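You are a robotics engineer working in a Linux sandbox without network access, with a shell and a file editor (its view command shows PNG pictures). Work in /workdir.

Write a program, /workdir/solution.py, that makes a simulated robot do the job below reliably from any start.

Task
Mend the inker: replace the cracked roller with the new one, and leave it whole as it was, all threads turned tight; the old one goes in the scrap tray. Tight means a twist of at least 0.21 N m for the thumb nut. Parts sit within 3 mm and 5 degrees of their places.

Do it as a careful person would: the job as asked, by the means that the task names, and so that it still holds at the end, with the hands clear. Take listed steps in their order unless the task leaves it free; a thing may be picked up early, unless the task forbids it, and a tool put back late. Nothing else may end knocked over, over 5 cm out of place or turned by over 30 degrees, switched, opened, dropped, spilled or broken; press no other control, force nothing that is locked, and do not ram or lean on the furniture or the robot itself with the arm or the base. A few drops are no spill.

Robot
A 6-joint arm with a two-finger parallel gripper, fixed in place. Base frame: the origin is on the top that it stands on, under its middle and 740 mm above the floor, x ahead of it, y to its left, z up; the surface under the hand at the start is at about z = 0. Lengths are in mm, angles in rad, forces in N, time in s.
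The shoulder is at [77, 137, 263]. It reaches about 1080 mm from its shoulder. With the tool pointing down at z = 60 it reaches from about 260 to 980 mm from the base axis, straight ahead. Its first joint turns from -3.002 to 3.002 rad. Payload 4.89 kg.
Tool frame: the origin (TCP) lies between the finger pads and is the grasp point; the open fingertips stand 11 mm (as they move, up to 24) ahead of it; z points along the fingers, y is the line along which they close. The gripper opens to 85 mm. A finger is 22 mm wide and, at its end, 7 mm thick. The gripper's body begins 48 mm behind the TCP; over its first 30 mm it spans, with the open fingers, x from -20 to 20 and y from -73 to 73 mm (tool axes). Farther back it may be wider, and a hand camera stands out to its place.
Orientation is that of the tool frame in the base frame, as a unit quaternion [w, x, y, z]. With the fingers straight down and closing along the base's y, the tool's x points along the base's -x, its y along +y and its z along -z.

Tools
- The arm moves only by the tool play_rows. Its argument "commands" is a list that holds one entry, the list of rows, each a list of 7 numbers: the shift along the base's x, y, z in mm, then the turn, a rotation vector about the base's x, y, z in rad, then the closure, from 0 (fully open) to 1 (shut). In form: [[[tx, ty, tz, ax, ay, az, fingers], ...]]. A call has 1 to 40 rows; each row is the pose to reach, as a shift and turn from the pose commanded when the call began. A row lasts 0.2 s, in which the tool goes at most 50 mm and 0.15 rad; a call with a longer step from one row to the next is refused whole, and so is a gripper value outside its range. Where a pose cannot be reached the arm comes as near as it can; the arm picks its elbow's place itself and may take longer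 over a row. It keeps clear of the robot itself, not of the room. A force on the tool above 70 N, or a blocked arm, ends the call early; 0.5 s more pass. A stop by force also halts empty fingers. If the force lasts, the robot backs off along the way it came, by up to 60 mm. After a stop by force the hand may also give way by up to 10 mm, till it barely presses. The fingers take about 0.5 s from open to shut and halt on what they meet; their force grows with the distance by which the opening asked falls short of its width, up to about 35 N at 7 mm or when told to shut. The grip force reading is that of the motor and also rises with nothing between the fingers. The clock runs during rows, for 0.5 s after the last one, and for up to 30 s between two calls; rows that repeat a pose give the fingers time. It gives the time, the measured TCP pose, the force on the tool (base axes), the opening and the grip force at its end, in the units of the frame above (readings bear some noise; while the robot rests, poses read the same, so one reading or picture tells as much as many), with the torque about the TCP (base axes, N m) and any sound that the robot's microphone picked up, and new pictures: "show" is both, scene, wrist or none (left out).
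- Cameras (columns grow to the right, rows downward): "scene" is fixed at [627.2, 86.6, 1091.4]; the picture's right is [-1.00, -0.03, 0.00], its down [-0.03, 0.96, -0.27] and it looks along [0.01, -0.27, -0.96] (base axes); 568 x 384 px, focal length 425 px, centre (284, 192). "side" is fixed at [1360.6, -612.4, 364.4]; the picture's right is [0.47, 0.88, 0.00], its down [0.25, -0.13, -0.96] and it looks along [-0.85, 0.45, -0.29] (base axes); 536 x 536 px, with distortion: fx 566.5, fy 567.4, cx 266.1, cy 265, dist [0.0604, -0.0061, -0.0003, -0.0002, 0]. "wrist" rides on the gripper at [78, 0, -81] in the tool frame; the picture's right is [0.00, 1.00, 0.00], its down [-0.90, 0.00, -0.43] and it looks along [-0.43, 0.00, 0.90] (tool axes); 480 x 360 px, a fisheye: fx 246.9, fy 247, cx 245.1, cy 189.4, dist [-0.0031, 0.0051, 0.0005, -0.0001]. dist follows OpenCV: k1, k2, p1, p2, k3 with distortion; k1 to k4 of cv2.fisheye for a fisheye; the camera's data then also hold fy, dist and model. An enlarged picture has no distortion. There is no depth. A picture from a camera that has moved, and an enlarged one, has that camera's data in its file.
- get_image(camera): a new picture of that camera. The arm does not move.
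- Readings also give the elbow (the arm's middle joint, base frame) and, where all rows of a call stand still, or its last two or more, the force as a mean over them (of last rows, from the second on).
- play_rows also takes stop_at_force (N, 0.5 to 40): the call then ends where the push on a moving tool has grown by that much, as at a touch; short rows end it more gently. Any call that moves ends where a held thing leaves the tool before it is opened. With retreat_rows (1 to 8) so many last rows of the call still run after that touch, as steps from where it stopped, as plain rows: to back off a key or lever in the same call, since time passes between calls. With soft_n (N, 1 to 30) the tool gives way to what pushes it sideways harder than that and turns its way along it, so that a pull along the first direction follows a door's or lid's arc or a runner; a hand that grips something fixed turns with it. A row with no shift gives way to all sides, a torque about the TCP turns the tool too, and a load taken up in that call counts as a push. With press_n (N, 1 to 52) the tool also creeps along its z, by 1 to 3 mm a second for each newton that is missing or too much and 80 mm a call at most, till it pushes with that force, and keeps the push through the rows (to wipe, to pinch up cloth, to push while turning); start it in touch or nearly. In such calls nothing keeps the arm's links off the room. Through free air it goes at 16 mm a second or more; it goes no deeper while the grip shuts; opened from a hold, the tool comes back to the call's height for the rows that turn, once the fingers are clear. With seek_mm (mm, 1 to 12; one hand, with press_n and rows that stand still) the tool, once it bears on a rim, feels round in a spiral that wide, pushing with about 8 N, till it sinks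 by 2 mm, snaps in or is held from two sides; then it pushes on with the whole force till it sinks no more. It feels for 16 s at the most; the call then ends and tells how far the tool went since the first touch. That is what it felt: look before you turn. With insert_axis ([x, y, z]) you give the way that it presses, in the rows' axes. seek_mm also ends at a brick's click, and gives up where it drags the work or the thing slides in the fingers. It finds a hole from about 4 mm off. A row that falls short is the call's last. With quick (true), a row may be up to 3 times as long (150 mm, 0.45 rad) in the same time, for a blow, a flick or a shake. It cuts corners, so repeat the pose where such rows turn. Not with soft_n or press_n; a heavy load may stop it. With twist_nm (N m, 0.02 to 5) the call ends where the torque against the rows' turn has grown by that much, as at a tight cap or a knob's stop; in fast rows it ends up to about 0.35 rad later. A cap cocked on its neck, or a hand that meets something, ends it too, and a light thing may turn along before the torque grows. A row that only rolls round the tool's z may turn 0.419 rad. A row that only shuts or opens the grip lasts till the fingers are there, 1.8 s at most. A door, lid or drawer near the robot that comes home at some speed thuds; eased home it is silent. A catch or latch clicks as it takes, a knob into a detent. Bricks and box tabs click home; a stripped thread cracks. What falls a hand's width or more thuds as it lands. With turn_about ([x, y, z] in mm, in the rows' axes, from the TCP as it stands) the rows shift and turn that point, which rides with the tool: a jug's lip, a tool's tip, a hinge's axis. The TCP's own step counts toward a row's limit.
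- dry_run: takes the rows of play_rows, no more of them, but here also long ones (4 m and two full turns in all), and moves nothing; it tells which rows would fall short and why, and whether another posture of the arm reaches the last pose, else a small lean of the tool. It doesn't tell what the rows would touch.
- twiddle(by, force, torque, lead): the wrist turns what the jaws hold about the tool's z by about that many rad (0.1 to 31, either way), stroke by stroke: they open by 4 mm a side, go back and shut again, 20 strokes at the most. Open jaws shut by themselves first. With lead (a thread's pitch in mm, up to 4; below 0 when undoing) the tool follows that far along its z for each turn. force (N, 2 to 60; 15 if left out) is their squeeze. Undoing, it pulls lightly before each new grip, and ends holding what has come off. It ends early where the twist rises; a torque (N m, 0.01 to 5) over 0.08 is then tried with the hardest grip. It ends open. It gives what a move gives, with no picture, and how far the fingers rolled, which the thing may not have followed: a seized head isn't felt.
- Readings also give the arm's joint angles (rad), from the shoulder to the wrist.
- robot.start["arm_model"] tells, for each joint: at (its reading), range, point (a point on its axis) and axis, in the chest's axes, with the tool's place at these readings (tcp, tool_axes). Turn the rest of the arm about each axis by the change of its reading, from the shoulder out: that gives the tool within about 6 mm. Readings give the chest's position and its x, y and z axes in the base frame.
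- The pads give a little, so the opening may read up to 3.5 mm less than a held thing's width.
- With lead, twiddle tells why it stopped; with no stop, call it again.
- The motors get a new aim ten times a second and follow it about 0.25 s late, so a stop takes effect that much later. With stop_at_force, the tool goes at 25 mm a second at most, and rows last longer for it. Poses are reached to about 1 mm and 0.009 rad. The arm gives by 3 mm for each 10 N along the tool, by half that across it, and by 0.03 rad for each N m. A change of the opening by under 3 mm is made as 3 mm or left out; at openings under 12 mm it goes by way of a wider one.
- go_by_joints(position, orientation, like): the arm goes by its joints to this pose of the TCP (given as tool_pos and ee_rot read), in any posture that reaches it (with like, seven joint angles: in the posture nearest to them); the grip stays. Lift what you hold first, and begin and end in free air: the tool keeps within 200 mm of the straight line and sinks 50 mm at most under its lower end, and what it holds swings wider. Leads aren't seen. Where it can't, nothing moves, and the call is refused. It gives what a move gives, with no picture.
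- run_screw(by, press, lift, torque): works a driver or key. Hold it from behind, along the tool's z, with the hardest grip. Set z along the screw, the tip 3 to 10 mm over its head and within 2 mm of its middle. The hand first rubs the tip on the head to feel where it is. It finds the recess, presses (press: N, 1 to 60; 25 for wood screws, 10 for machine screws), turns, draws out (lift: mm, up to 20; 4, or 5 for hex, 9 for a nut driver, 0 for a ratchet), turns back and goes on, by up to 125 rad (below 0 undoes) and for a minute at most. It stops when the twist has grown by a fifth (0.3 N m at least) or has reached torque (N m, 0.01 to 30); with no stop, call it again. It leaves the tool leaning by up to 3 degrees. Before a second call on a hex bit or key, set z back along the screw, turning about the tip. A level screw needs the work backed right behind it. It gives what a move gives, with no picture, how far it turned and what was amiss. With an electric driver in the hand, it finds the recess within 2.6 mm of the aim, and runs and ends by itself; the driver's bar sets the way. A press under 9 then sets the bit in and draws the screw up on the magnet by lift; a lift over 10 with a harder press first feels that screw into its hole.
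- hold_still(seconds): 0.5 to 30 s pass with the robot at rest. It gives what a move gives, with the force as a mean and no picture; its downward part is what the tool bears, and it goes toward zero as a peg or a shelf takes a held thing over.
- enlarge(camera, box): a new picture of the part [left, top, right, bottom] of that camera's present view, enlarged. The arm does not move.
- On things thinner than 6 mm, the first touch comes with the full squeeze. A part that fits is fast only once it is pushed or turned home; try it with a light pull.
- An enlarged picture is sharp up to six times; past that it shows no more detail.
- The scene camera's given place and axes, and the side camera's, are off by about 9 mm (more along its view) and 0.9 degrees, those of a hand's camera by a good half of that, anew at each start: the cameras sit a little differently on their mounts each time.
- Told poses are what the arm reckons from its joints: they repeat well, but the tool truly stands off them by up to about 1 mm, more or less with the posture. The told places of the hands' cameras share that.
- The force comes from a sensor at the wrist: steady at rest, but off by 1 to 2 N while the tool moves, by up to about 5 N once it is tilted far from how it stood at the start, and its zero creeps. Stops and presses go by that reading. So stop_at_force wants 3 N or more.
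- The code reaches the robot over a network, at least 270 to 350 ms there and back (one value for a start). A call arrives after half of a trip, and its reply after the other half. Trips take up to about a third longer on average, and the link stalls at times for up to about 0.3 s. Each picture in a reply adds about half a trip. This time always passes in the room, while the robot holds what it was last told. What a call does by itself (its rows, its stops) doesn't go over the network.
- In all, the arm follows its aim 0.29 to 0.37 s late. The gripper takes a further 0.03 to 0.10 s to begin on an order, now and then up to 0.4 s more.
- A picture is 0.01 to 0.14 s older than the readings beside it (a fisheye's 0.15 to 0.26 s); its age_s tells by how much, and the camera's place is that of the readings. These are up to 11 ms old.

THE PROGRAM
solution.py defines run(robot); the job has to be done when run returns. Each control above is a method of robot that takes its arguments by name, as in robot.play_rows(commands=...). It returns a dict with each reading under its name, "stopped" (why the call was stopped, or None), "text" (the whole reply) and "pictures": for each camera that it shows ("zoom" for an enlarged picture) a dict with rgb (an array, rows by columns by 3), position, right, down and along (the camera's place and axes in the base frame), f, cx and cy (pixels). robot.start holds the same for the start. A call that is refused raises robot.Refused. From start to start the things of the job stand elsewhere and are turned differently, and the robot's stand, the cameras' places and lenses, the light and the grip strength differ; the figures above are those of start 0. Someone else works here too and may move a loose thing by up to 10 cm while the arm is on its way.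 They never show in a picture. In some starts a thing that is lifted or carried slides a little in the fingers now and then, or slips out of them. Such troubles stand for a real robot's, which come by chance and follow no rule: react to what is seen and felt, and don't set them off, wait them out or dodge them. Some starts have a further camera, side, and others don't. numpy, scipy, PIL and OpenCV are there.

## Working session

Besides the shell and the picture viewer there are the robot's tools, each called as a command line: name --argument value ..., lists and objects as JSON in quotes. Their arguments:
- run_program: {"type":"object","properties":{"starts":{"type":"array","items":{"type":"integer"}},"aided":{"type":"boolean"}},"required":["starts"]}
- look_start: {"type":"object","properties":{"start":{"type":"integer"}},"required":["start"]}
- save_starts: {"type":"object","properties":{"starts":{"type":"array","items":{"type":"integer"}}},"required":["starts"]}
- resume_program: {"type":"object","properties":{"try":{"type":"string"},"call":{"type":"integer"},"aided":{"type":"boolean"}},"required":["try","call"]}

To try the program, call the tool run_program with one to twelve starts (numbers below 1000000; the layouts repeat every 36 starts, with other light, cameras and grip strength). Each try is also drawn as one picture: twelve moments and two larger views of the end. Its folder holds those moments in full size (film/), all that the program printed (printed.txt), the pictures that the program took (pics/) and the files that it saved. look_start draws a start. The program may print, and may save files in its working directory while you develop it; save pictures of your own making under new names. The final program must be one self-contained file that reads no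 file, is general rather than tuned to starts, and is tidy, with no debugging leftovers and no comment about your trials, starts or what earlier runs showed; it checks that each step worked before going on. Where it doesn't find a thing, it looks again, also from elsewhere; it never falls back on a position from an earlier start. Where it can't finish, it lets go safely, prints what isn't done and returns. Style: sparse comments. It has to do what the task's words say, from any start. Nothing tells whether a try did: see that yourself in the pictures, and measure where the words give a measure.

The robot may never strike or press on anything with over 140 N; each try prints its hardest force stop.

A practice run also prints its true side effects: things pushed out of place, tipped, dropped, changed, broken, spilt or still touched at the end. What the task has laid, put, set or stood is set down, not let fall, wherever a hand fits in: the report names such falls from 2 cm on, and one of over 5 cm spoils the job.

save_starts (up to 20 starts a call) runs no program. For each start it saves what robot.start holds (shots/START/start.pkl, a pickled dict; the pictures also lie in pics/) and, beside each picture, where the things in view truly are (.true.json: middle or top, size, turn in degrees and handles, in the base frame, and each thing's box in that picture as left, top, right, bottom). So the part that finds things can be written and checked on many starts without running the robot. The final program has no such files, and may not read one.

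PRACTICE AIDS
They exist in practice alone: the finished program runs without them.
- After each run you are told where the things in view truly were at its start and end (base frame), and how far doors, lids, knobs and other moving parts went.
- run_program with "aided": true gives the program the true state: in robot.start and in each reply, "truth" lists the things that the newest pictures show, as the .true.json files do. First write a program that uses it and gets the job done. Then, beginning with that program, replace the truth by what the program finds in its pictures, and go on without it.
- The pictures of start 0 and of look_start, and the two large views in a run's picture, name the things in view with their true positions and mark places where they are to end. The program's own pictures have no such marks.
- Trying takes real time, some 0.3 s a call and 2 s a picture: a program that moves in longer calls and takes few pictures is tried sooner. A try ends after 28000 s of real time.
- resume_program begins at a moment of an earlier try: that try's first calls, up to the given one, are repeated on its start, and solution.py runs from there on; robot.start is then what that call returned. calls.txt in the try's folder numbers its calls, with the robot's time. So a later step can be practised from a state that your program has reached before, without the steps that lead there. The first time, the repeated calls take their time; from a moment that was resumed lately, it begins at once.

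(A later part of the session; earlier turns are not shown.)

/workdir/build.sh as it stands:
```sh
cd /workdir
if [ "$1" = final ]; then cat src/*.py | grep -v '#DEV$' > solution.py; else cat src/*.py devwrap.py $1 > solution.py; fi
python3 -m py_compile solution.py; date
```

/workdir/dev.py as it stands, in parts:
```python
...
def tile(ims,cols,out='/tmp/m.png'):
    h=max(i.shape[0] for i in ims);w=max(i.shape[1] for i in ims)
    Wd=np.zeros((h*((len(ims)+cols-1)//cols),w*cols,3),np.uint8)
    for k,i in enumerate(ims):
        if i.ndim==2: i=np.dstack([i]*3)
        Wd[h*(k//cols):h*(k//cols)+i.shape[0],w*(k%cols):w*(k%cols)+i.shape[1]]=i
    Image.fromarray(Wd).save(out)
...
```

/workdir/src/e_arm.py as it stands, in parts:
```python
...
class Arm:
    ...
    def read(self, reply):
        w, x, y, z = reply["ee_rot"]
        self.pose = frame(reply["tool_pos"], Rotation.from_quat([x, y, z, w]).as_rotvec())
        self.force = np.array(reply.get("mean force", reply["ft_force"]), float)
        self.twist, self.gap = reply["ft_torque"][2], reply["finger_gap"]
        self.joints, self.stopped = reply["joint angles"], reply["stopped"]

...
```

View /workdir/runs/030_start59/film.png

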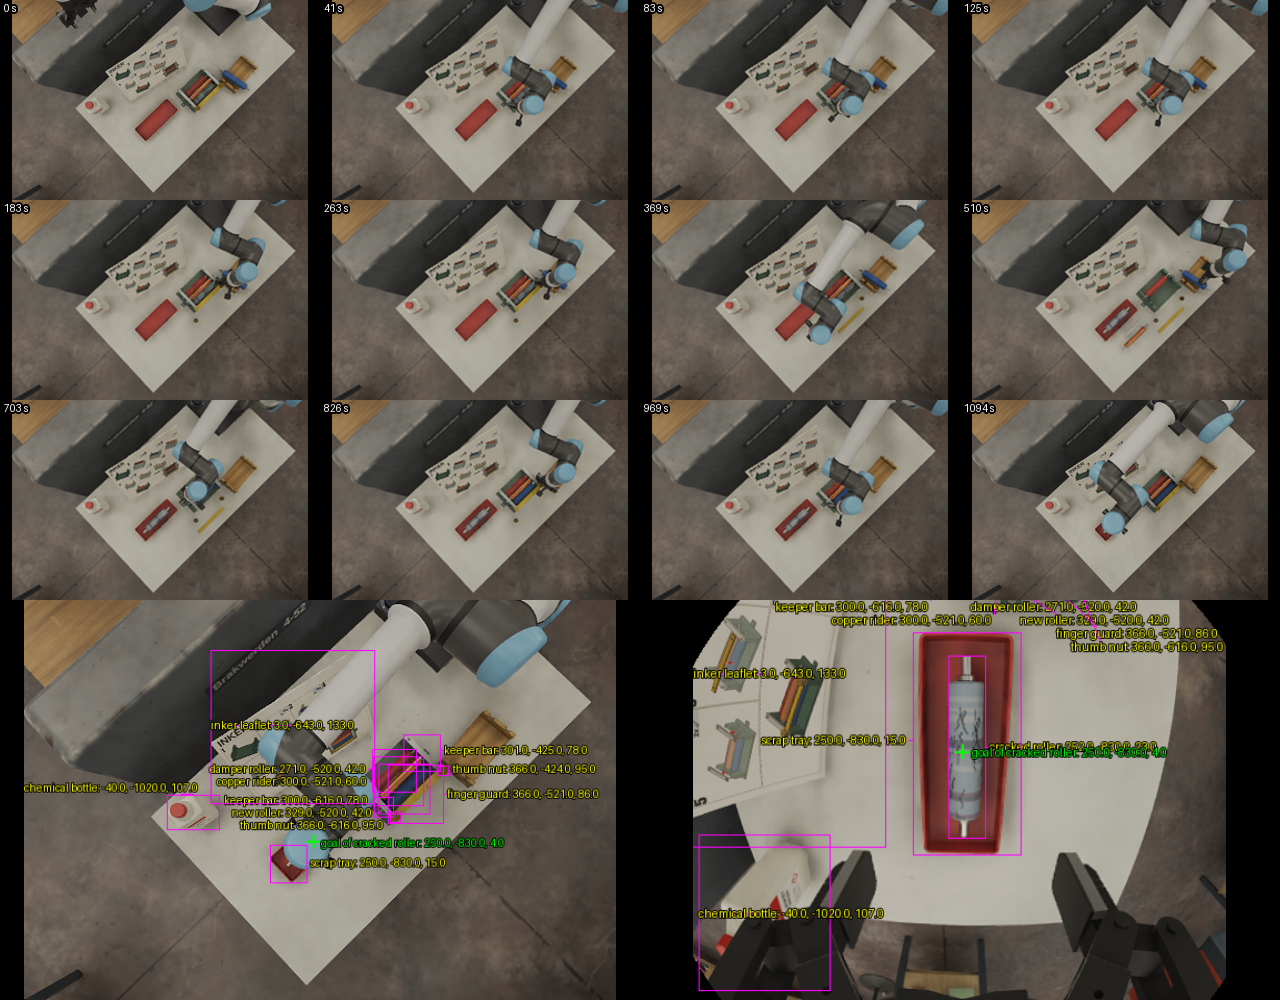

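run_program --starts '[1008,1009,1010,1011,1012,1013,1014,1015,1016,1017,1018,1019]'

```text
start 1008: the program ran to its end; ended at 1117 s after 517 calls; force stops 0; side effects: none; picture: runs/031_start1008/film.png
truly, at the start (base frame, mm): damper roller middle [524.0, -211.0, 42.0], turned 135.0 degrees; new roller middle [343.0, 100.0, 24.0], turned 97.0 degrees; copper rider middle [544.0, -191.0, 60.0], turned 135.0 degrees; keeper bar middle [612.0, -259.0, 78.0], turned 135.0 degrees; keeper bar middle [477.0, -123.0, 78.0], turned 135.0 degrees; finger guard middle [591.0, -144.0, 86.0], turned 135.0 degrees; thumb nut middle [659.0, -212.0, 95.0], turned 135.0 degrees; thumb nut middle [523.0, -76.0, 95.0], turned 135.0 degrees; cracked roller middle [565.0, -170.0, 42.0], turned 135.0 degrees; scrap tray inside top [728.0, -445.0, 4.0], turned 135.0 degrees; inker leaflet middle [375.0, -477.0, 133.0], turned 137.0 degrees; roller cradle middle [339.0, -18.0, 19.0], turned 151.0 degrees
truly, at the end (base frame, mm): damper roller middle [524.0, -211.0, 42.0], turned 135.0 degrees; new roller middle [565.0, -171.0, 42.0], turned 135.0 degrees; copper rider middle [544.0, -191.0, 61.0], turned 135.0 degrees; keeper bar middle [613.0, -259.0, 78.0], turned 135.0 degrees; keeper bar middle [477.0, -123.0, 78.0], turned 135.0 degrees; finger guard middle [591.0, -144.0, 86.0], turned 135.0 degrees; thumb nut middle [659.0, -212.0, 95.0], turned -36.0 degrees; thumb nut middle [523.0, -76.0, 95.0], turned -69.0 degrees; cracked roller middle [730.0, -446.0, 23.0], turned 135.0 degrees; scrap tray inside top [728.0, -445.0, 4.0], turned 135.0 degrees; scrap tray middle [728.0, -445.0, 15.0], turned 135.0 degrees; chemical bottle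 middle [658.0, -785.0, 107.0], turned 125.0 degrees; inker leaflet middle [375.0, -477.0, 133.0], turned 137.0 degrees
The inker is mended.

start 1009: the program ran to its end; ended at 1183 s after 584 calls; force stops 0; side effects: none; picture: runs/031_start1009/film.png
truly, at the start (base frame, mm): damper roller middle [524.0, -141.0, 42.0], turned 135.0 degrees; new roller middle [478.0, 174.0, 26.0], turned 0.0 degrees; copper rider middle [544.0, -120.0, 60.0], turned 135.0 degrees; keeper bar middle [612.0, -188.0, 78.0], turned 135.0 degrees; keeper bar middle [477.0, -52.0, 78.0], turned 135.0 degrees; finger guard middle [591.0, -74.0, 86.0], turned 135.0 degrees; thumb nut middle [659.0, -141.0, 95.0], turned 135.0 degrees; thumb nut middle [523.0, -6.0, 95.0], turned 135.0 degrees; cracked roller middle [565.0, -100.0, 42.0], turned 135.0 degrees; scrap tray inside top [728.0, -375.0, 4.0], turned 135.0 degrees; inker leaflet middle [335.0, -283.0, 133.0], turned 142.0 degrees
truly, at the end (base frame, mm): damper roller middle [524.0, -141.0, 42.0], turned 135.0 degrees; new roller middle [566.0, -100.0, 42.0], turned -45.0 degrees; copper rider middle [544.0, -120.0, 60.0], turned 135.0 degrees; keeper bar middle [612.0, -188.0, 78.0], turned 135.0 degrees; keeper bar middle [476.0, -52.0, 78.0], turned 135.0 degrees; finger guard middle [591.0, -73.0, 86.0], turned 135.0 degrees; thumb nut middle [659.0, -141.0, 95.0], turned -70.0 degrees; thumb nut middle [523.0, -6.0, 95.0], turned -64.0 degrees; cracked roller middle [729.0, -376.0, 23.0], turned 135.0 degrees; scrap tray inside top [728.0, -375.0, 4.0], turned 135.0 degrees; scrap tray middle [728.0, -375.0, 15.0], turned 135.0 degrees; chemical bottle middle [658.0, -714.0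, 107.0], turned 125.0 degrees; inker leaflet middle [335.0, -283.0, 133.0], turned 142.0 degrees
The inker is mended.

start 1010: the program ran to its end; ended at 732 s after 375 calls; force stops 0; side effects: none; picture: runs/031_start1010/film.png
truly, at the start (base frame, mm): damper roller middle [418.0, -176.0, 42.0], turned 135.0 degrees; new roller middle [255.0, 97.0, 27.0], turned 38.0 degrees; copper rider middle [438.0, -156.0, 60.0], turned 135.0 degrees; keeper bar middle [506.0, -223.0, 78.0], turned 135.0 degrees; keeper bar middle [371.0, -88.0, 78.0], turned 135.0 degrees; finger guard middle [485.0, -109.0, 86.0], turned 135.0 degrees; thumb nut middle [553.0, -177.0, 95.0], turned 135.0 degrees; thumb nut middle [417.0, -41.0, 95.0], turned 135.0 degrees; cracked roller middle [459.0, -135.0, 42.0], turned 135.0 degrees; scrap tray inside top [622.0, -410.0, 4.0], turned 135.0 degrees; inker leaflet middle [349.0, -381.0, 133.0], turned 136.0 degrees
truly, at the end (base frame, mm): damper roller middle [418.0, -176.0, 42.0], turned 135.0 degrees; new roller middle [338.0, 38.0, 19.0], turned 50.0 degrees; copper rider middle [718.0, -344.0, 15.0], turned 135.0 degrees; keeper bar middle [649.0, -196.0, 4.0], turned 134.0 degrees; keeper bar middle [509.0, -44.0, 4.0], turned -135.0 degrees; finger guard middle [553.0, 1.0, 3.0], turned 135.0 degrees; thumb nut middle [605.0, -130.0, 7.0], turned 22.0 degrees; thumb nut middle [429.0, 47.0, 7.0], turned -69.0 degrees; cracked roller middle [625.0, -411.0, 23.0], turned 135.0 degrees; scrap tray inside top [622.0, -410.0, 4.0], turned 135.0 degrees; roller cradle middle [230.0, 123.0, 19.0], turned 118.0 degrees; inker leaflet middle [349.0, -381.0, 133.0], turned 136.0 degrees
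Stopped: the new roller could not be picked up. Not done: fit the new roller; refit the copper rider; refit the second keeper bar; refit the first keeper bar; refit the finger guard; screw the second thumb nut tight; screw the first thumb nut tight; check the scrap tray.

start 1011: the program ran to its end; ended at 1096 s after 515 calls; force stops 0; side effects: none; picture: runs/031_start1011/film.png
truly, at the start (base frame, mm): damper roller middle [418.0, -176.0, 42.0], turned 135.0 degrees; new roller middle [289.0, 139.0, 25.0], turned 49.0 degrees; copper rider middle [438.0, -156.0, 60.0], turned 135.0 degrees; keeper bar middle [506.0, -223.0, 78.0], turned 135.0 degrees; keeper bar middle [371.0, -88.0, 78.0], turned 135.0 degrees; finger guard middle [485.0, -109.0, 86.0], turned 135.0 degrees; thumb nut middle [553.0, -177.0, 95.0], turned 135.0 degrees; thumb nut middle [417.0, -41.0, 95.0], turned 135.0 degrees; cracked roller middle [459.0, -135.0, 42.0], turned 135.0 degrees; scrap tray inside top [622.0, -410.0, 4.0], turned 135.0 degrees; inker leaflet middle [307.0, -438.0, 133.0], turned 145.0 degrees; scrap tray middle [622.0, -410.0, 15.0], turned 135.0 degrees
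truly, at the end (base frame, mm): damper roller middle [418.0, -176.0, 42.0], turned 135.0 degrees; new roller middle [459.0, -135.0, 42.0], turned 135.0 degrees; copper rider middle [438.0, -156.0, 60.0], turned 135.0 degrees; keeper bar middle [507.0, -224.0, 78.0], turned 135.0 degrees; keeper bar middle [370.0, -87.0, 78.0], turned 135.0 degrees; finger guard middle [485.0, -109.0, 86.0], turned 135.0 degrees; thumb nut middle [553.0, -177.0, 95.0], turned -38.0 degrees; thumb nut middle [417.0, -41.0, 95.0], turned -20.0 degrees; cracked roller middle [624.0, -412.0, 23.0], turned 135.0 degrees; scrap tray inside top [622.0, -410.0, 4.0], turned 135.0 degrees; scrap tray middle [622.0, -410.0, 15.0], turned 135.0 degrees; inker leaflet middle [307.0, -438.0, 133.0], turned 145.0 degrees; chemical bottle middle [552.0, -750.0, 107.0], turned 125.0 degrees
The inker is mended.

start 1012: the program ran to its end; ended at 1072 s after 534 calls; force stops 0; side effects: none; picture: runs/031_start1012/film.png
truly, at the start (base frame, mm): damper roller middle [453.0, -282.0, 42.0], turned 135.0 degrees; new roller middle [367.0, 33.0, 19.0], turned -70.0 degrees; copper rider middle [474.0, -262.0, 60.0], turned 135.0 degrees; keeper bar middle [542.0, -330.0, 78.0], turned 135.0 degrees; keeper bar middle [406.0, -194.0, 78.0], turned 135.0 degrees; finger guard middle [520.0, -215.0, 86.0], turned 135.0 degrees; thumb nut middle [588.0, -283.0, 95.0], turned 135.0 degrees; thumb nut middle [453.0, -147.0, 95.0], turned 135.0 degrees; cracked roller middle [494.0, -241.0, 42.0], turned 135.0 degrees; scrap tray inside top [658.0, -516.0, 4.0], turned 135.0 degrees; inker leaflet middle [334.0, -524.0, 133.0], turned 137.0 degrees
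truly, at the end (base frame, mm): damper roller middle [453.0, -282.0, 42.0], turned 135.0 degrees; new roller middle [495.0, -242.0, 42.0], turned -45.0 degrees; copper rider middle [474.0, -262.0, 60.0], turned 135.0 degrees; keeper bar middle [542.0, -329.0, 78.0], turned 135.0 degrees; keeper bar middle [406.0, -194.0, 78.0], turned 135.0 degrees; finger guard middle [521.0, -216.0, 86.0], turned 135.0 degrees; thumb nut middle [588.0, -283.0, 95.0], turned -37.0 degrees; thumb nut middle [453.0, -147.0, 95.0], turned -72.0 degrees; cracked roller middle [660.0, -519.0, 23.0], turned 134.0 degrees; scrap tray inside top [658.0, -516.0, 4.0], turned 135.0 degrees; scrap tray middle [658.0, -516.0, 15.0], turned 135.0 degrees; inker leaflet middle [334.0, -524.0, 133.0], turned 137.0 degrees; chemical bottle middle [587.0, -856.0, 107.0], turned 125.0 degrees
The inker is mended.

start 1013: the program ran to its end; ended at 1161 s after 555 calls; force stops 0; side effects: none; picture: runs/031_start1013/film.png
truly, at the start (base frame, mm): damper roller middle [489.0, -247.0, 42.0], turned 135.0 degrees; new roller middle [389.0, 84.0, 19.0], turned 69.0 degrees; copper rider middle [509.0, -226.0, 60.0], turned 135.0 degrees; keeper bar middle [577.0, -294.0, 78.0], turned 135.0 degrees; keeper bar middle [441.0, -158.0, 78.0], turned 135.0 degrees; finger guard middle [556.0, -180.0, 86.0], turned 135.0 degrees; thumb nut middle [624.0, -247.0, 95.0], turned 135.0 degrees; thumb nut middle [488.0, -112.0, 95.0], turned 135.0 degrees; cracked roller middle [530.0, -206.0, 42.0], turned 135.0 degrees; scrap tray inside top [693.0, -481.0, 4.0], turned 135.0 degrees; inker leaflet middle [303.0, -380.0, 133.0], turned 140.0 degrees
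truly, at the end (base frame, mm): damper roller middle [488.0, -247.0, 42.0], turned 135.0 degrees; new roller middle [530.0, -206.0, 42.0], turned 135.0 degrees; copper rider middle [509.0, -227.0, 60.0], turned 135.0 degrees; keeper bar middle [577.0, -294.0, 78.0], turned 135.0 degrees; keeper bar middle [441.0, -159.0, 78.0], turned 135.0 degrees; finger guard middle [556.0, -180.0, 86.0], turned 135.0 degrees; thumb nut middle [624.0, -247.0, 95.0], turned 19.0 degrees; thumb nut middle [488.0, -112.0, 95.0], turned -66.0 degrees; cracked roller middle [692.0, -479.0, 23.0], turned 135.0 degrees; scrap tray inside top [693.0, -481.0, 4.0], turned 135.0 degrees; scrap tray middle [693.0, -481.0, 15.0], turned 135.0 degrees; chemical bottle middle [622.0, -820.0, 107.0], turned 125.0 degrees; inker leaflet middle [303.0, -380.0, 133.0], turned 140.0 degrees
The inker is mended.

start 1014: the program ran to its end; ended at 1120 s after 533 calls; force stops 0; side effects: none; picture: runs/031_start1014/film.png
truly, at the start (base frame, mm): damper roller middle [524.0, -141.0, 42.0], turned 135.0 degrees; new roller middle [492.0, 153.0, 19.0], turned 86.0 degrees; copper rider middle [544.0, -120.0, 60.0], turned 135.0 degrees; keeper bar middle [612.0, -188.0, 78.0], turned 135.0 degrees; keeper bar middle [477.0, -52.0, 78.0], turned 135.0 degrees; finger guard middle [591.0, -74.0, 86.0], turned 135.0 degrees; thumb nut middle [659.0, -141.0, 95.0], turned 135.0 degrees; thumb nut middle [523.0, -6.0, 95.0], turned 135.0 degrees; cracked roller middle [565.0, -100.0, 42.0], turned 135.0 degrees; scrap tray inside top [728.0, -375.0, 4.0], turned 135.0 degrees; roller cradle middle [350.0, 103.0, 19.0], turned 137.0 degrees
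truly, at the end (base frame, mm): damper roller middle [524.0, -141.0, 42.0], turned 135.0 degrees; new roller middle [565.0, -100.0, 42.0], turned 135.0 degrees; copper rider middle [545.0, -121.0, 61.0], turned 135.0 degrees; keeper bar middle [613.0, -188.0, 78.0], turned 135.0 degrees; keeper bar middle [477.0, -52.0, 78.0], turned 135.0 degrees; finger guard middle [591.0, -74.0, 86.0], turned 135.0 degrees; thumb nut middle [659.0, -141.0, 95.0], turned -69.0 degrees; thumb nut middle [523.0, -6.0, 95.0], turned -63.0 degrees; cracked roller middle [728.0, -373.0, 23.0], turned 135.0 degrees; scrap tray inside top [728.0, -375.0, 4.0], turned 135.0 degrees; scrap tray middle [728.0, -375.0, 15.0], turned 135.0 degrees; inker leaflet middle [397.0, -398.0, 133.0], turned 139.0 degrees; chemical bottle middle [658.0, -714.0, 107.0], turned 125.0 degrees
The inker is mended.

start 1015: the program ran to its end; ended at 1090 s after 529 calls; force stops 0; side effects: none; picture: runs/031_start1015/film.png
truly, at the start (base frame, mm): damper roller middle [559.0, -176.0, 42.0], turned 135.0 degrees; new roller middle [665.0, -18.0, 19.0], turned 129.0 degrees; copper rider middle [580.0, -156.0, 60.0], turned 135.0 degrees; keeper bar middle [648.0, -223.0, 78.0], turned 135.0 degrees; keeper bar middle [512.0, -88.0, 78.0], turned 135.0 degrees; finger guard middle [626.0, -109.0, 86.0], turned 135.0 degrees; thumb nut middle [694.0, -177.0, 95.0], turned 135.0 degrees; thumb nut middle [559.0, -41.0, 95.0], turned 135.0 degrees; cracked roller middle [600.0, -135.0, 42.0], turned 135.0 degrees; scrap tray inside top [764.0, -410.0, 4.0], turned 135.0 degrees; inker leaflet middle [390.0, -302.0, 133.0], turned 140.0 degrees
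truly, at the end (base frame, mm): damper roller middle [559.0, -176.0, 42.0], turned 135.0 degrees; new roller middle [600.0, -135.0, 42.0], turned 135.0 degrees; copper rider middle [580.0, -156.0, 60.0], turned 135.0 degrees; keeper bar middle [648.0, -223.0, 78.0], turned 135.0 degrees; keeper bar middle [512.0, -87.0, 78.0], turned 135.0 degrees; finger guard middle [626.0, -108.0, 86.0], turned 135.0 degrees; thumb nut middle [694.0, -177.0, 95.0], turned 85.0 degrees; thumb nut middle [559.0, -41.0, 95.0], turned -63.0 degrees; cracked roller middle [766.0, -411.0, 23.0], turned 135.0 degrees; scrap tray inside top [764.0, -410.0, 4.0], turned 135.0 degrees; scrap tray middle [764.0, -410.0, 15.0], turned 135.0 degrees; chemical bottle middle [693.0, -750.0, 107.0], turned 125.0 degrees; inker leaflet middle [390.0, -302.0, 133.0], turned 140.0 degrees
The inker is mended.

start 1016: the program ran to its end; ended at 1061 s after 502 calls; force stops 0; side effects: none; picture: runs/031_start1016/film.png
truly, at the start (base frame, mm): damper roller middle [559.0, -176.0, 42.0], turned 135.0 degrees; new roller middle [638.0, -22.0, 19.0], turned -40.0 degrees; copper rider middle [580.0, -156.0, 60.0], turned 135.0 degrees; keeper bar middle [648.0, -223.0, 78.0], turned 135.0 degrees; keeper bar middle [512.0, -88.0, 78.0], turned 135.0 degrees; finger guard middle [626.0, -109.0, 86.0], turned 135.0 degrees; thumb nut middle [694.0, -177.0, 95.0], turned 135.0 degrees; thumb nut middle [559.0, -41.0, 95.0], turned 135.0 degrees; cracked roller middle [600.0, -135.0, 42.0], turned 135.0 degrees; scrap tray inside top [764.0, -410.0, 4.0], turned 135.0 degrees; inker leaflet middle [338.0, -260.0, 133.0], turned 138.0 degrees
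truly, at the end (base frame, mm): damper roller middle [559.0, -176.0, 42.0], turned 135.0 degrees; new roller middle [600.0, -135.0, 42.0], turned -45.0 degrees; copper rider middle [580.0, -156.0, 60.0], turned 135.0 degrees; keeper bar middle [648.0, -223.0, 78.0], turned 135.0 degrees; keeper bar middle [512.0, -88.0, 78.0], turned 135.0 degrees; finger guard middle [626.0, -109.0, 86.0], turned 135.0 degrees; thumb nut middle [694.0, -177.0, 95.0], turned -64.0 degrees; thumb nut middle [559.0, -41.0, 95.0], turned -65.0 degrees; cracked roller middle [766.0, -410.0, 23.0], turned 135.0 degrees; scrap tray inside top [764.0, -410.0, 4.0], turned 135.0 degrees; scrap tray middle [764.0, -410.0, 15.0], turned 135.0 degrees; chemical bottle middle [693.0, -750.0, 107.0], turned 125.0 degrees
The inker is mended.

start 1017: the program ran to its end; ended at 1452 s after 687 calls; force stops 0; side effects: none; picture: runs/031_start1017/film.png
truly, at the start (base frame, mm): damper roller middle [453.0, -211.0, 42.0], turned 135.0 degrees; new roller middle [367.0, 8.0, 27.0], turned -159.0 degrees; copper rider middle [474.0, -191.0, 60.0], turned 135.0 degrees; keeper bar middle [542.0, -259.0, 78.0], turned 135.0 degrees; keeper bar middle [406.0, -123.0, 78.0], turned 135.0 degrees; finger guard middle [520.0, -144.0, 86.0], turned 135.0 degrees; thumb nut middle [588.0, -212.0, 95.0], turned 135.0 degrees; thumb nut middle [453.0, -76.0, 95.0], turned 135.0 degrees; cracked roller middle [494.0, -170.0, 42.0], turned 135.0 degrees; scrap tray inside top [658.0, -445.0, 4.0], turned 135.0 degrees; roller cradle middle [338.0, 57.0, 19.0], turned 112.0 degrees
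truly, at the end (base frame, mm): damper roller middle [453.0, -211.0, 42.0], turned 135.0 degrees; new roller middle [494.0, -170.0, 42.0], turned -45.0 degrees; copper rider middle [474.0, -191.0, 60.0], turned 135.0 degrees; keeper bar middle [542.0, -259.0, 78.0], turned 135.0 degrees; keeper bar middle [406.0, -123.0, 78.0], turned 135.0 degrees; finger guard middle [521.0, -145.0, 86.0], turned 135.0 degrees; thumb nut middle [588.0, -212.0, 95.0], turned -69.0 degrees; thumb nut middle [453.0, -76.0, 95.0], turned -25.0 degrees; cracked roller middle [661.0, -446.0, 23.0], turned 135.0 degrees; scrap tray inside top [658.0, -446.0, 4.0], turned 135.0 degrees; scrap tray middle [658.0, -446.0, 15.0], turned 135.0 degrees; chemical bottle middle [587.0, -785.0, 107.0], turned 125.0 degrees
The inker is mended.

start 1018: the program ran to its end; ended at 1131 s after 522 calls; force stops 0; side effects: none; picture: runs/031_start1018/film.png
truly, at the start (base frame, mm): damper roller middle [559.0, -176.0, 42.0], turned 135.0 degrees; new roller middle [427.0, 115.0, 23.0], turned -135.0 degrees; copper rider middle [580.0, -156.0, 60.0], turned 135.0 degrees; keeper bar middle [648.0, -223.0, 78.0], turned 135.0 degrees; keeper bar middle [512.0, -88.0, 78.0], turned 135.0 degrees; finger guard middle [626.0, -109.0, 86.0], turned 135.0 degrees; thumb nut middle [694.0, -177.0, 95.0], turned 135.0 degrees; thumb nut middle [559.0, -41.0, 95.0], turned 135.0 degrees; cracked roller middle [600.0, -135.0, 42.0], turned 135.0 degrees; scrap tray inside top [764.0, -410.0, 4.0], turned 135.0 degrees; inker leaflet middle [434.0, -377.0, 133.0], turned 133.0 degrees
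truly, at the end (base frame, mm): damper roller middle [559.0, -176.0, 42.0], turned 135.0 degrees; new roller middle [601.0, -135.0, 42.0], turned -45.0 degrees; copper rider middle [580.0, -156.0, 60.0], turned 135.0 degrees; keeper bar middle [647.0, -224.0, 78.0], turned 135.0 degrees; keeper bar middle [512.0, -88.0, 78.0], turned 135.0 degrees; finger guard middle [626.0, -109.0, 86.0], turned 135.0 degrees; thumb nut middle [694.0, -177.0, 95.0], turned -61.0 degrees; thumb nut middle [559.0, -41.0, 95.0], turned -64.0 degrees; cracked roller middle [767.0, -411.0, 23.0], turned 134.0 degrees; scrap tray inside top [764.0, -410.0, 4.0], turned 135.0 degrees; scrap tray middle [764.0, -410.0, 15.0], turned 135.0 degrees; inker leaflet middle [434.0, -377.0, 133.0], turned 133.0 degrees; chemical bottle middle [693.0, -750.0, 107.0], turned 125.0 degrees
The inker is mended.

start 1019: the program ran to its end; ended at 1142 s after 534 calls; force stops 0; side effects: none; picture: runs/031_start1019/film.png
truly, at the start (base frame, mm): damper roller middle [524.0, -141.0, 42.0], turned 135.0 degrees; new roller middle [396.0, 70.0, 26.0], turned 28.0 degrees; copper rider middle [544.0, -120.0, 60.0], turned 135.0 degrees; keeper bar middle [612.0, -188.0, 78.0], turned 135.0 degrees; keeper bar middle [477.0, -52.0, 78.0], turned 135.0 degrees; finger guard middle [591.0, -74.0, 86.0], turned 135.0 degrees; thumb nut middle [659.0, -141.0, 95.0], turned 135.0 degrees; thumb nut middle [523.0, -6.0, 95.0], turned 135.0 degrees; cracked roller middle [565.0, -100.0, 42.0], turned 135.0 degrees; scrap tray inside top [728.0, -375.0, 4.0], turned 135.0 degrees; inker leaflet middle [367.0, -353.0, 133.0], turned 132.0 degrees
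truly, at the end (base frame, mm): damper roller middle [524.0, -141.0, 42.0], turned 135.0 degrees; new roller middle [565.0, -99.0, 42.0], turned 135.0 degrees; copper rider middle [545.0, -121.0, 60.0], turned 135.0 degrees; keeper bar middle [612.0, -188.0, 78.0], turned 135.0 degrees; keeper bar middle [476.0, -53.0, 78.0], turned 136.0 degrees; finger guard middle [591.0, -74.0, 86.0], turned 135.0 degrees; thumb nut middle [659.0, -141.0, 95.0], turned -105.0 degrees; thumb nut middle [523.0, -6.0, 95.0], turned -56.0 degrees; cracked roller middle [732.0, -377.0, 23.0], turned 135.0 degrees; scrap tray inside top [729.0, -375.0, 4.0], turned 135.0 degrees; scrap tray middle [729.0, -375.0, 15.0], turned 135.0 degrees; chemical bottle middle [658.0, -714.0, 107.0], turned 125.0 degrees; inker leaflet middle [367.0, -353.0, 133.0], turned 132.0 degrees
The inker is mended.
```

View /workdir/runs/031_start1010/film.png

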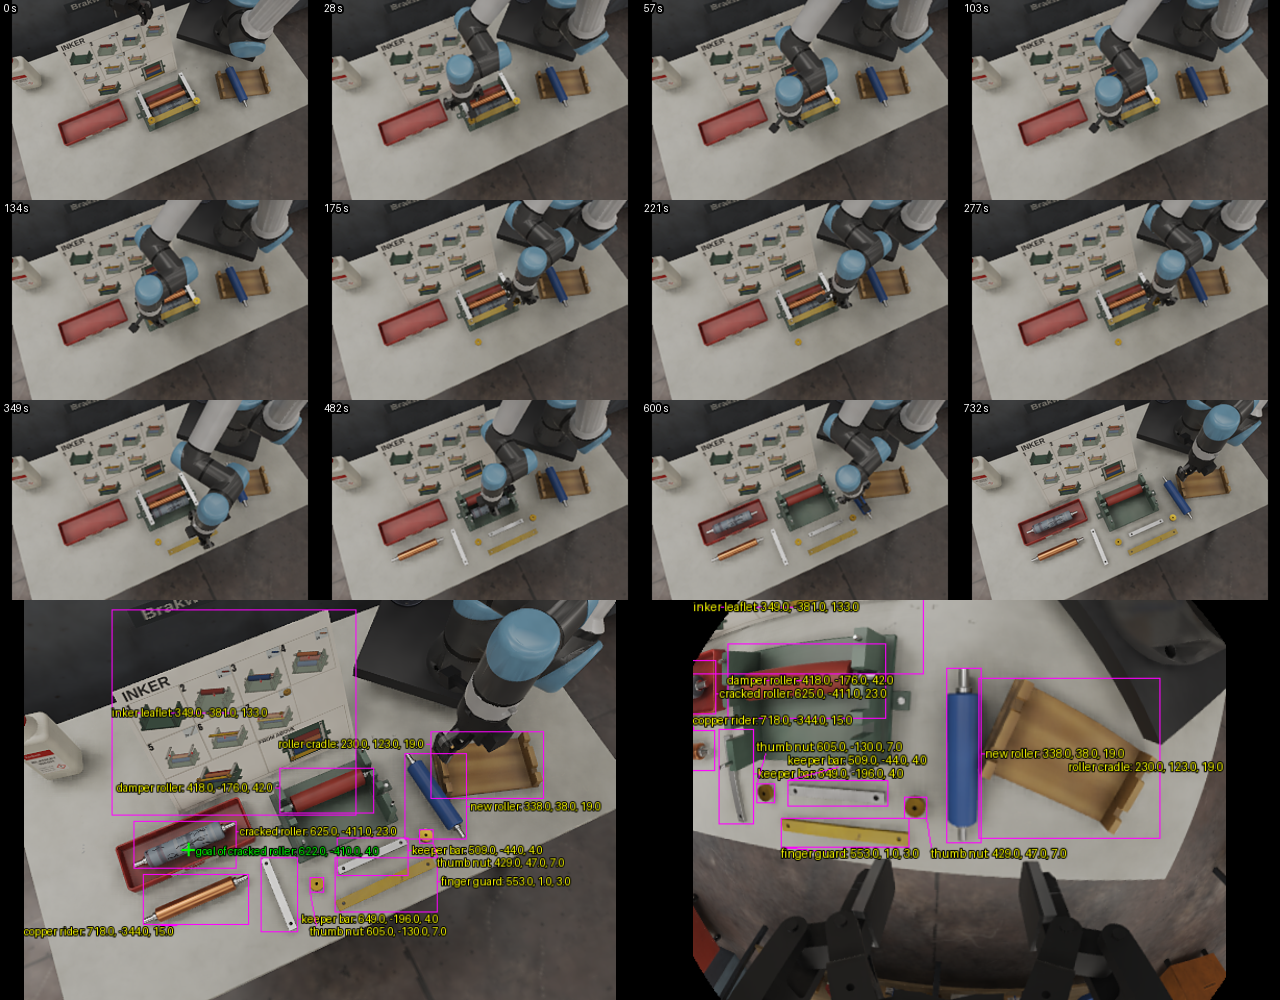

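```bash
cd /workdir && cp solution.py /tmp/final_v1.py; ls runs/031_start1010 runs/031_start1010/pics | tail -60; tail -150 runs/031_start1010/calls.txt | cut -c1-170
```

```text
252_wrist.json
252_wrist.png
261_zoom.json
261_zoom.png
263_zoom.json
263_zoom.png
269_zoom.json
269_zoom.png
272_wrist.json
272_wrist.png
277_zoom.json
277_zoom.png
288_zoom.json
288_zoom.png
293_zoom.json
293_zoom.png
301_zoom.json
301_zoom.png
303_wrist.json
303_wrist.png
305_wrist.json
305_wrist.png
307_wrist.json
307_wrist.png
310_zoom.json
310_zoom.png
314_zoom.json
314_zoom.png
322_zoom.json
322_zoom.png
326_zoom.json
326_zoom.png
333_zoom.json
333_zoom.png
339_zoom.json
339_zoom.png
346_zoom.json
346_zoom.png
352_zoom.json
352_zoom.png
360_zoom.json
360_zoom.png
366_zoom.json
366_zoom.png
373_zoom.json
373_zoom.png
377_zoom.json
377_zoom.png
385_zoom.json
385_zoom.png
389_zoom.json
389_zoom.png
396_zoom.json
396_zoom.png
402_zoom.json
402_zoom.png
410_zoom.json
410_zoom.png
416_zoom.json
416_zoom.png
226 500.0 s play_rows
227 502.1 s play_rows
228 503.6 s play_rows
229 504.0 s enlarge
230 508.0 s play_rows
231 508.4 s get_image
232 509.4 s dry_run
233 509.8 s dry_run
234 510.2 s dry_run
235 513.4 s play_rows
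236 513.8 s enlarge
237 514.4 s dry_run
238 514.8 s dry_run
239 515.2 s dry_run
240 515.6 s dry_run
241 516.0 s dry_run
242 516.4 s dry_run
243 516.8 s dry_run
244 517.2 s dry_run
245 519.4 s play_rows
246 522.9 s play_rows
247 523.3 s enlarge
248 524.8 s play_rows
249 529.3 s play_rows
250 530.9 s play_rows
251 533.7 s play_rows
252 534.1 s enlarge
253 534.7 s dry_run
254 537.5 s play_rows
255 539.2 s play_rows
256 541.5 s play_rows
257 541.8 s dry_run
258 544.1 s play_rows
259 544.5 s enlarge
260 547.4 s play_rows
261 547.8 s get_image
262 550.6 s play_rows
263 551.0 s get_image
264 553.4 s play_rows
265 553.8 s get_image
266 555.0 s dry_run
267 557.2 s play_rows
268 557.6 s enlarge
269 558.3 s dry_run
270 560.3 s play_rows
271 563.8 s play_rows
272 564.1 s enlarge
273 565.6 s play_rows
274 568.4 s play_rows
275 569.8 s play_rows
276 572.7 s play_rows
277 573.1 s dry_run
278 574.8 s play_rows
279 575.1 s enlarge
280 575.8 s dry_run
281 577.7 s play_rows
282 581.2 s play_rows
283 581.6 s enlarge
284 583.1 s play_rows
285 585.8 s play_rows
286 587.2 s play_rows
287 590.0 s play_rows
288 590.5 s dry_run
289 592.0 s play_rows
290 592.5 s enlarge
291 593.2 s dry_run
292 593.6 s dry_run
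293 596.2 s play_rows
294 599.7 s play_rows
295 600.0 s enlarge
296 601.6 s play_rows
297 605.0 s play_rows
298 606.4 s play_rows
299 609.2 s play_rows
300 609.6 s dry_run
301 611.8 s play_rows
302 612.2 s enlarge
303 612.9 s dry_run
304 613.3 s dry_run
305 613.7 s dry_run
306 615.7 s play_rows
307 619.2 s play_rows
308 619.6 s enlarge
309 621.1 s play_rows
310 624.8 s play_rows
311 626.2 s play_rows
312 629.2 s play_rows
313 629.7 s dry_run
314 631.6 s play_rows
315 632.1 s enlarge
316 632.8 s dry_run
317 633.1 s dry_run
318 633.6 s dry_run
319 635.6 s play_rows
320 639.1 s play_rows
321 639.5 s enlarge
322 641.1 s play_rows
323 643.6 s play_rows
324 645.0 s play_rows
325 647.9 s play_rows
326 648.3 s dry_run
327 650.1 s play_rows
328 650.5 s enlarge
329 651.1 s dry_run
330 652.9 s play_rows
331 656.5 s play_rows
332 656.9 s enlarge
333 658.4 s play_rows
334 661.0 s play_rows
335 662.4 s play_rows
336 665.3 s play_rows
337 665.7 s dry_run
338 667.2 s play_rows
339 667.6 s enlarge
340 668.3 s dry_run
341 670.7 s play_rows
342 674.3 s play_rows
343 674.6 s enlarge
344 676.2 s play_rows
345 680.0 s play_rows
346 681.4 s play_rows
347 684.3 s play_rows
348 684.7 s dry_run
349 686.9 s play_rows
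350 687.3 s enlarge
351 687.9 s dry_run
352 688.3 s dry_run
353 688.8 s dry_run
354 690.8 s play_rows
355 694.3 s play_rows
356 694.7 s enlarge
357 696.2 s play_rows
358 700.0 s play_rows
359 701.5 s play_rows
360 704.4 s play_rows
361 704.9 s dry_run
362 706.9 s play_rows
363 707.3 s enlarge
364 708.0 s dry_run
365 708.4 s dry_run
366 714.2 s play_rows
367 715.6 s play_rows
368 719.1 s play_rows
369 719.5 s enlarge
370 721.1 s play_rows
371 723.8 s play_rows
372 725.1 s play_rows
373 728.0 s play_rows
374 729.5 s play_rows
375 731.7 s play_rows
```

```bash
cd /workdir && sh build.sh && cat > /tmp/t.py <<'E'
exec(open('/workdir/dev.py').read())
fs=sorted(glob.glob('runs/031_start1010/pics/*.png'))
fs=[f for f in fs if int(f.split('/')[-1][:3])>=277]
ims=[]
for f in fs[:16]:
    im=np.array(Image.open(f).convert('RGB')); s=380/max(im.shape); im=cv2.resize(im,None,fx=s,fy=s); cv2.putText(im,f.split('/')[-1][:3],(5,20),0,.7,(255,0,255),2); ims.append(im)
tile(ims,4)
E
python3 /tmp/t.py
```

```text
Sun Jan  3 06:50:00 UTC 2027
```

View /tmp/m.png

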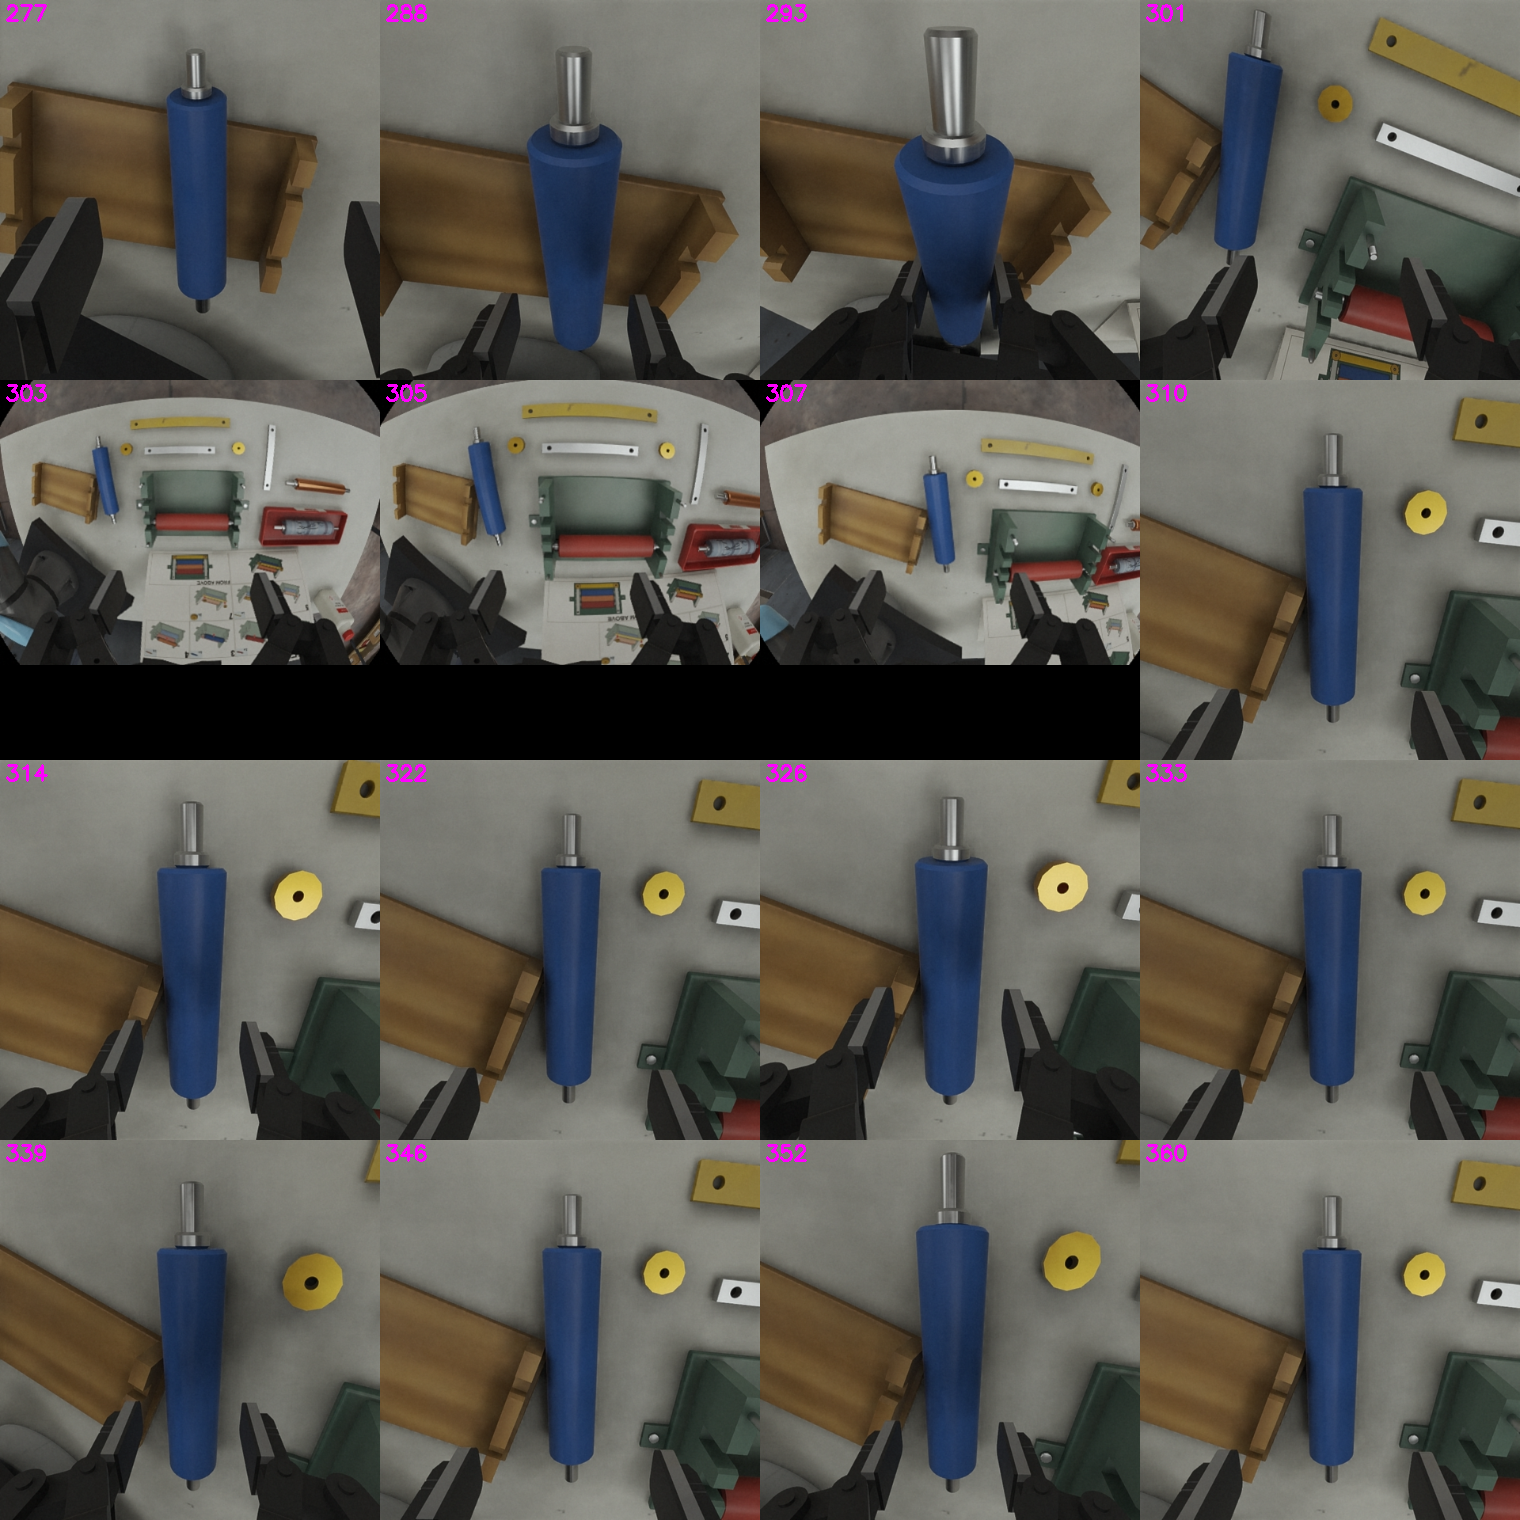

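run_program --starts '[1010]' --aided true

```text
start 1010: the program ran to its end; ended at 1147 s after 555 calls; force stops 0; side effects: none; picture: runs/032_start1010/film.png
truly, at the start (base frame, mm): damper roller middle [418.0, -176.0, 42.0], turned 135.0 degrees; new roller middle [255.0, 97.0, 27.0], turned 38.0 degrees; copper rider middle [438.0, -156.0, 60.0], turned 135.0 degrees; keeper bar middle [506.0, -223.0, 78.0], turned 135.0 degrees; keeper bar middle [371.0, -88.0, 78.0], turned 135.0 degrees; finger guard middle [485.0, -109.0, 86.0], turned 135.0 degrees; thumb nut middle [553.0, -177.0, 95.0], turned 135.0 degrees; thumb nut middle [417.0, -41.0, 95.0], turned 135.0 degrees; cracked roller middle [459.0, -135.0, 42.0], turned 135.0 degrees; scrap tray inside top [622.0, -410.0, 4.0], turned 135.0 degrees; inker leaflet middle [349.0, -381.0, 133.0], turned 136.0 degrees
truly, at the end (base frame, mm): damper roller middle [418.0, -176.0, 42.0], turned 135.0 degrees; new roller middle [459.0, -135.0, 42.0], turned 135.0 degrees; copper rider middle [439.0, -156.0, 60.0], turned 135.0 degrees; keeper bar middle [507.0, -224.0, 78.0], turned 135.0 degrees; keeper bar middle [370.0, -88.0, 78.0], turned 135.0 degrees; finger guard middle [485.0, -109.0, 86.0], turned 135.0 degrees; thumb nut middle [553.0, -177.0, 95.0], turned -69.0 degrees; thumb nut middle [417.0, -41.0, 95.0], turned -48.0 degrees; cracked roller middle [624.0, -411.0, 23.0], turned 135.0 degrees; scrap tray inside top [622.0, -410.0, 4.0], turned 135.0 degrees; scrap tray middle [622.0, -410.0, 15.0], turned 135.0 degrees; inker leaflet middle [349.0, -381.0, 133.0], turned 136.0 degrees; chemical bottle middle [552.0, -750.0, 107.0], turned 125.0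 degrees
The inker is mended.
```

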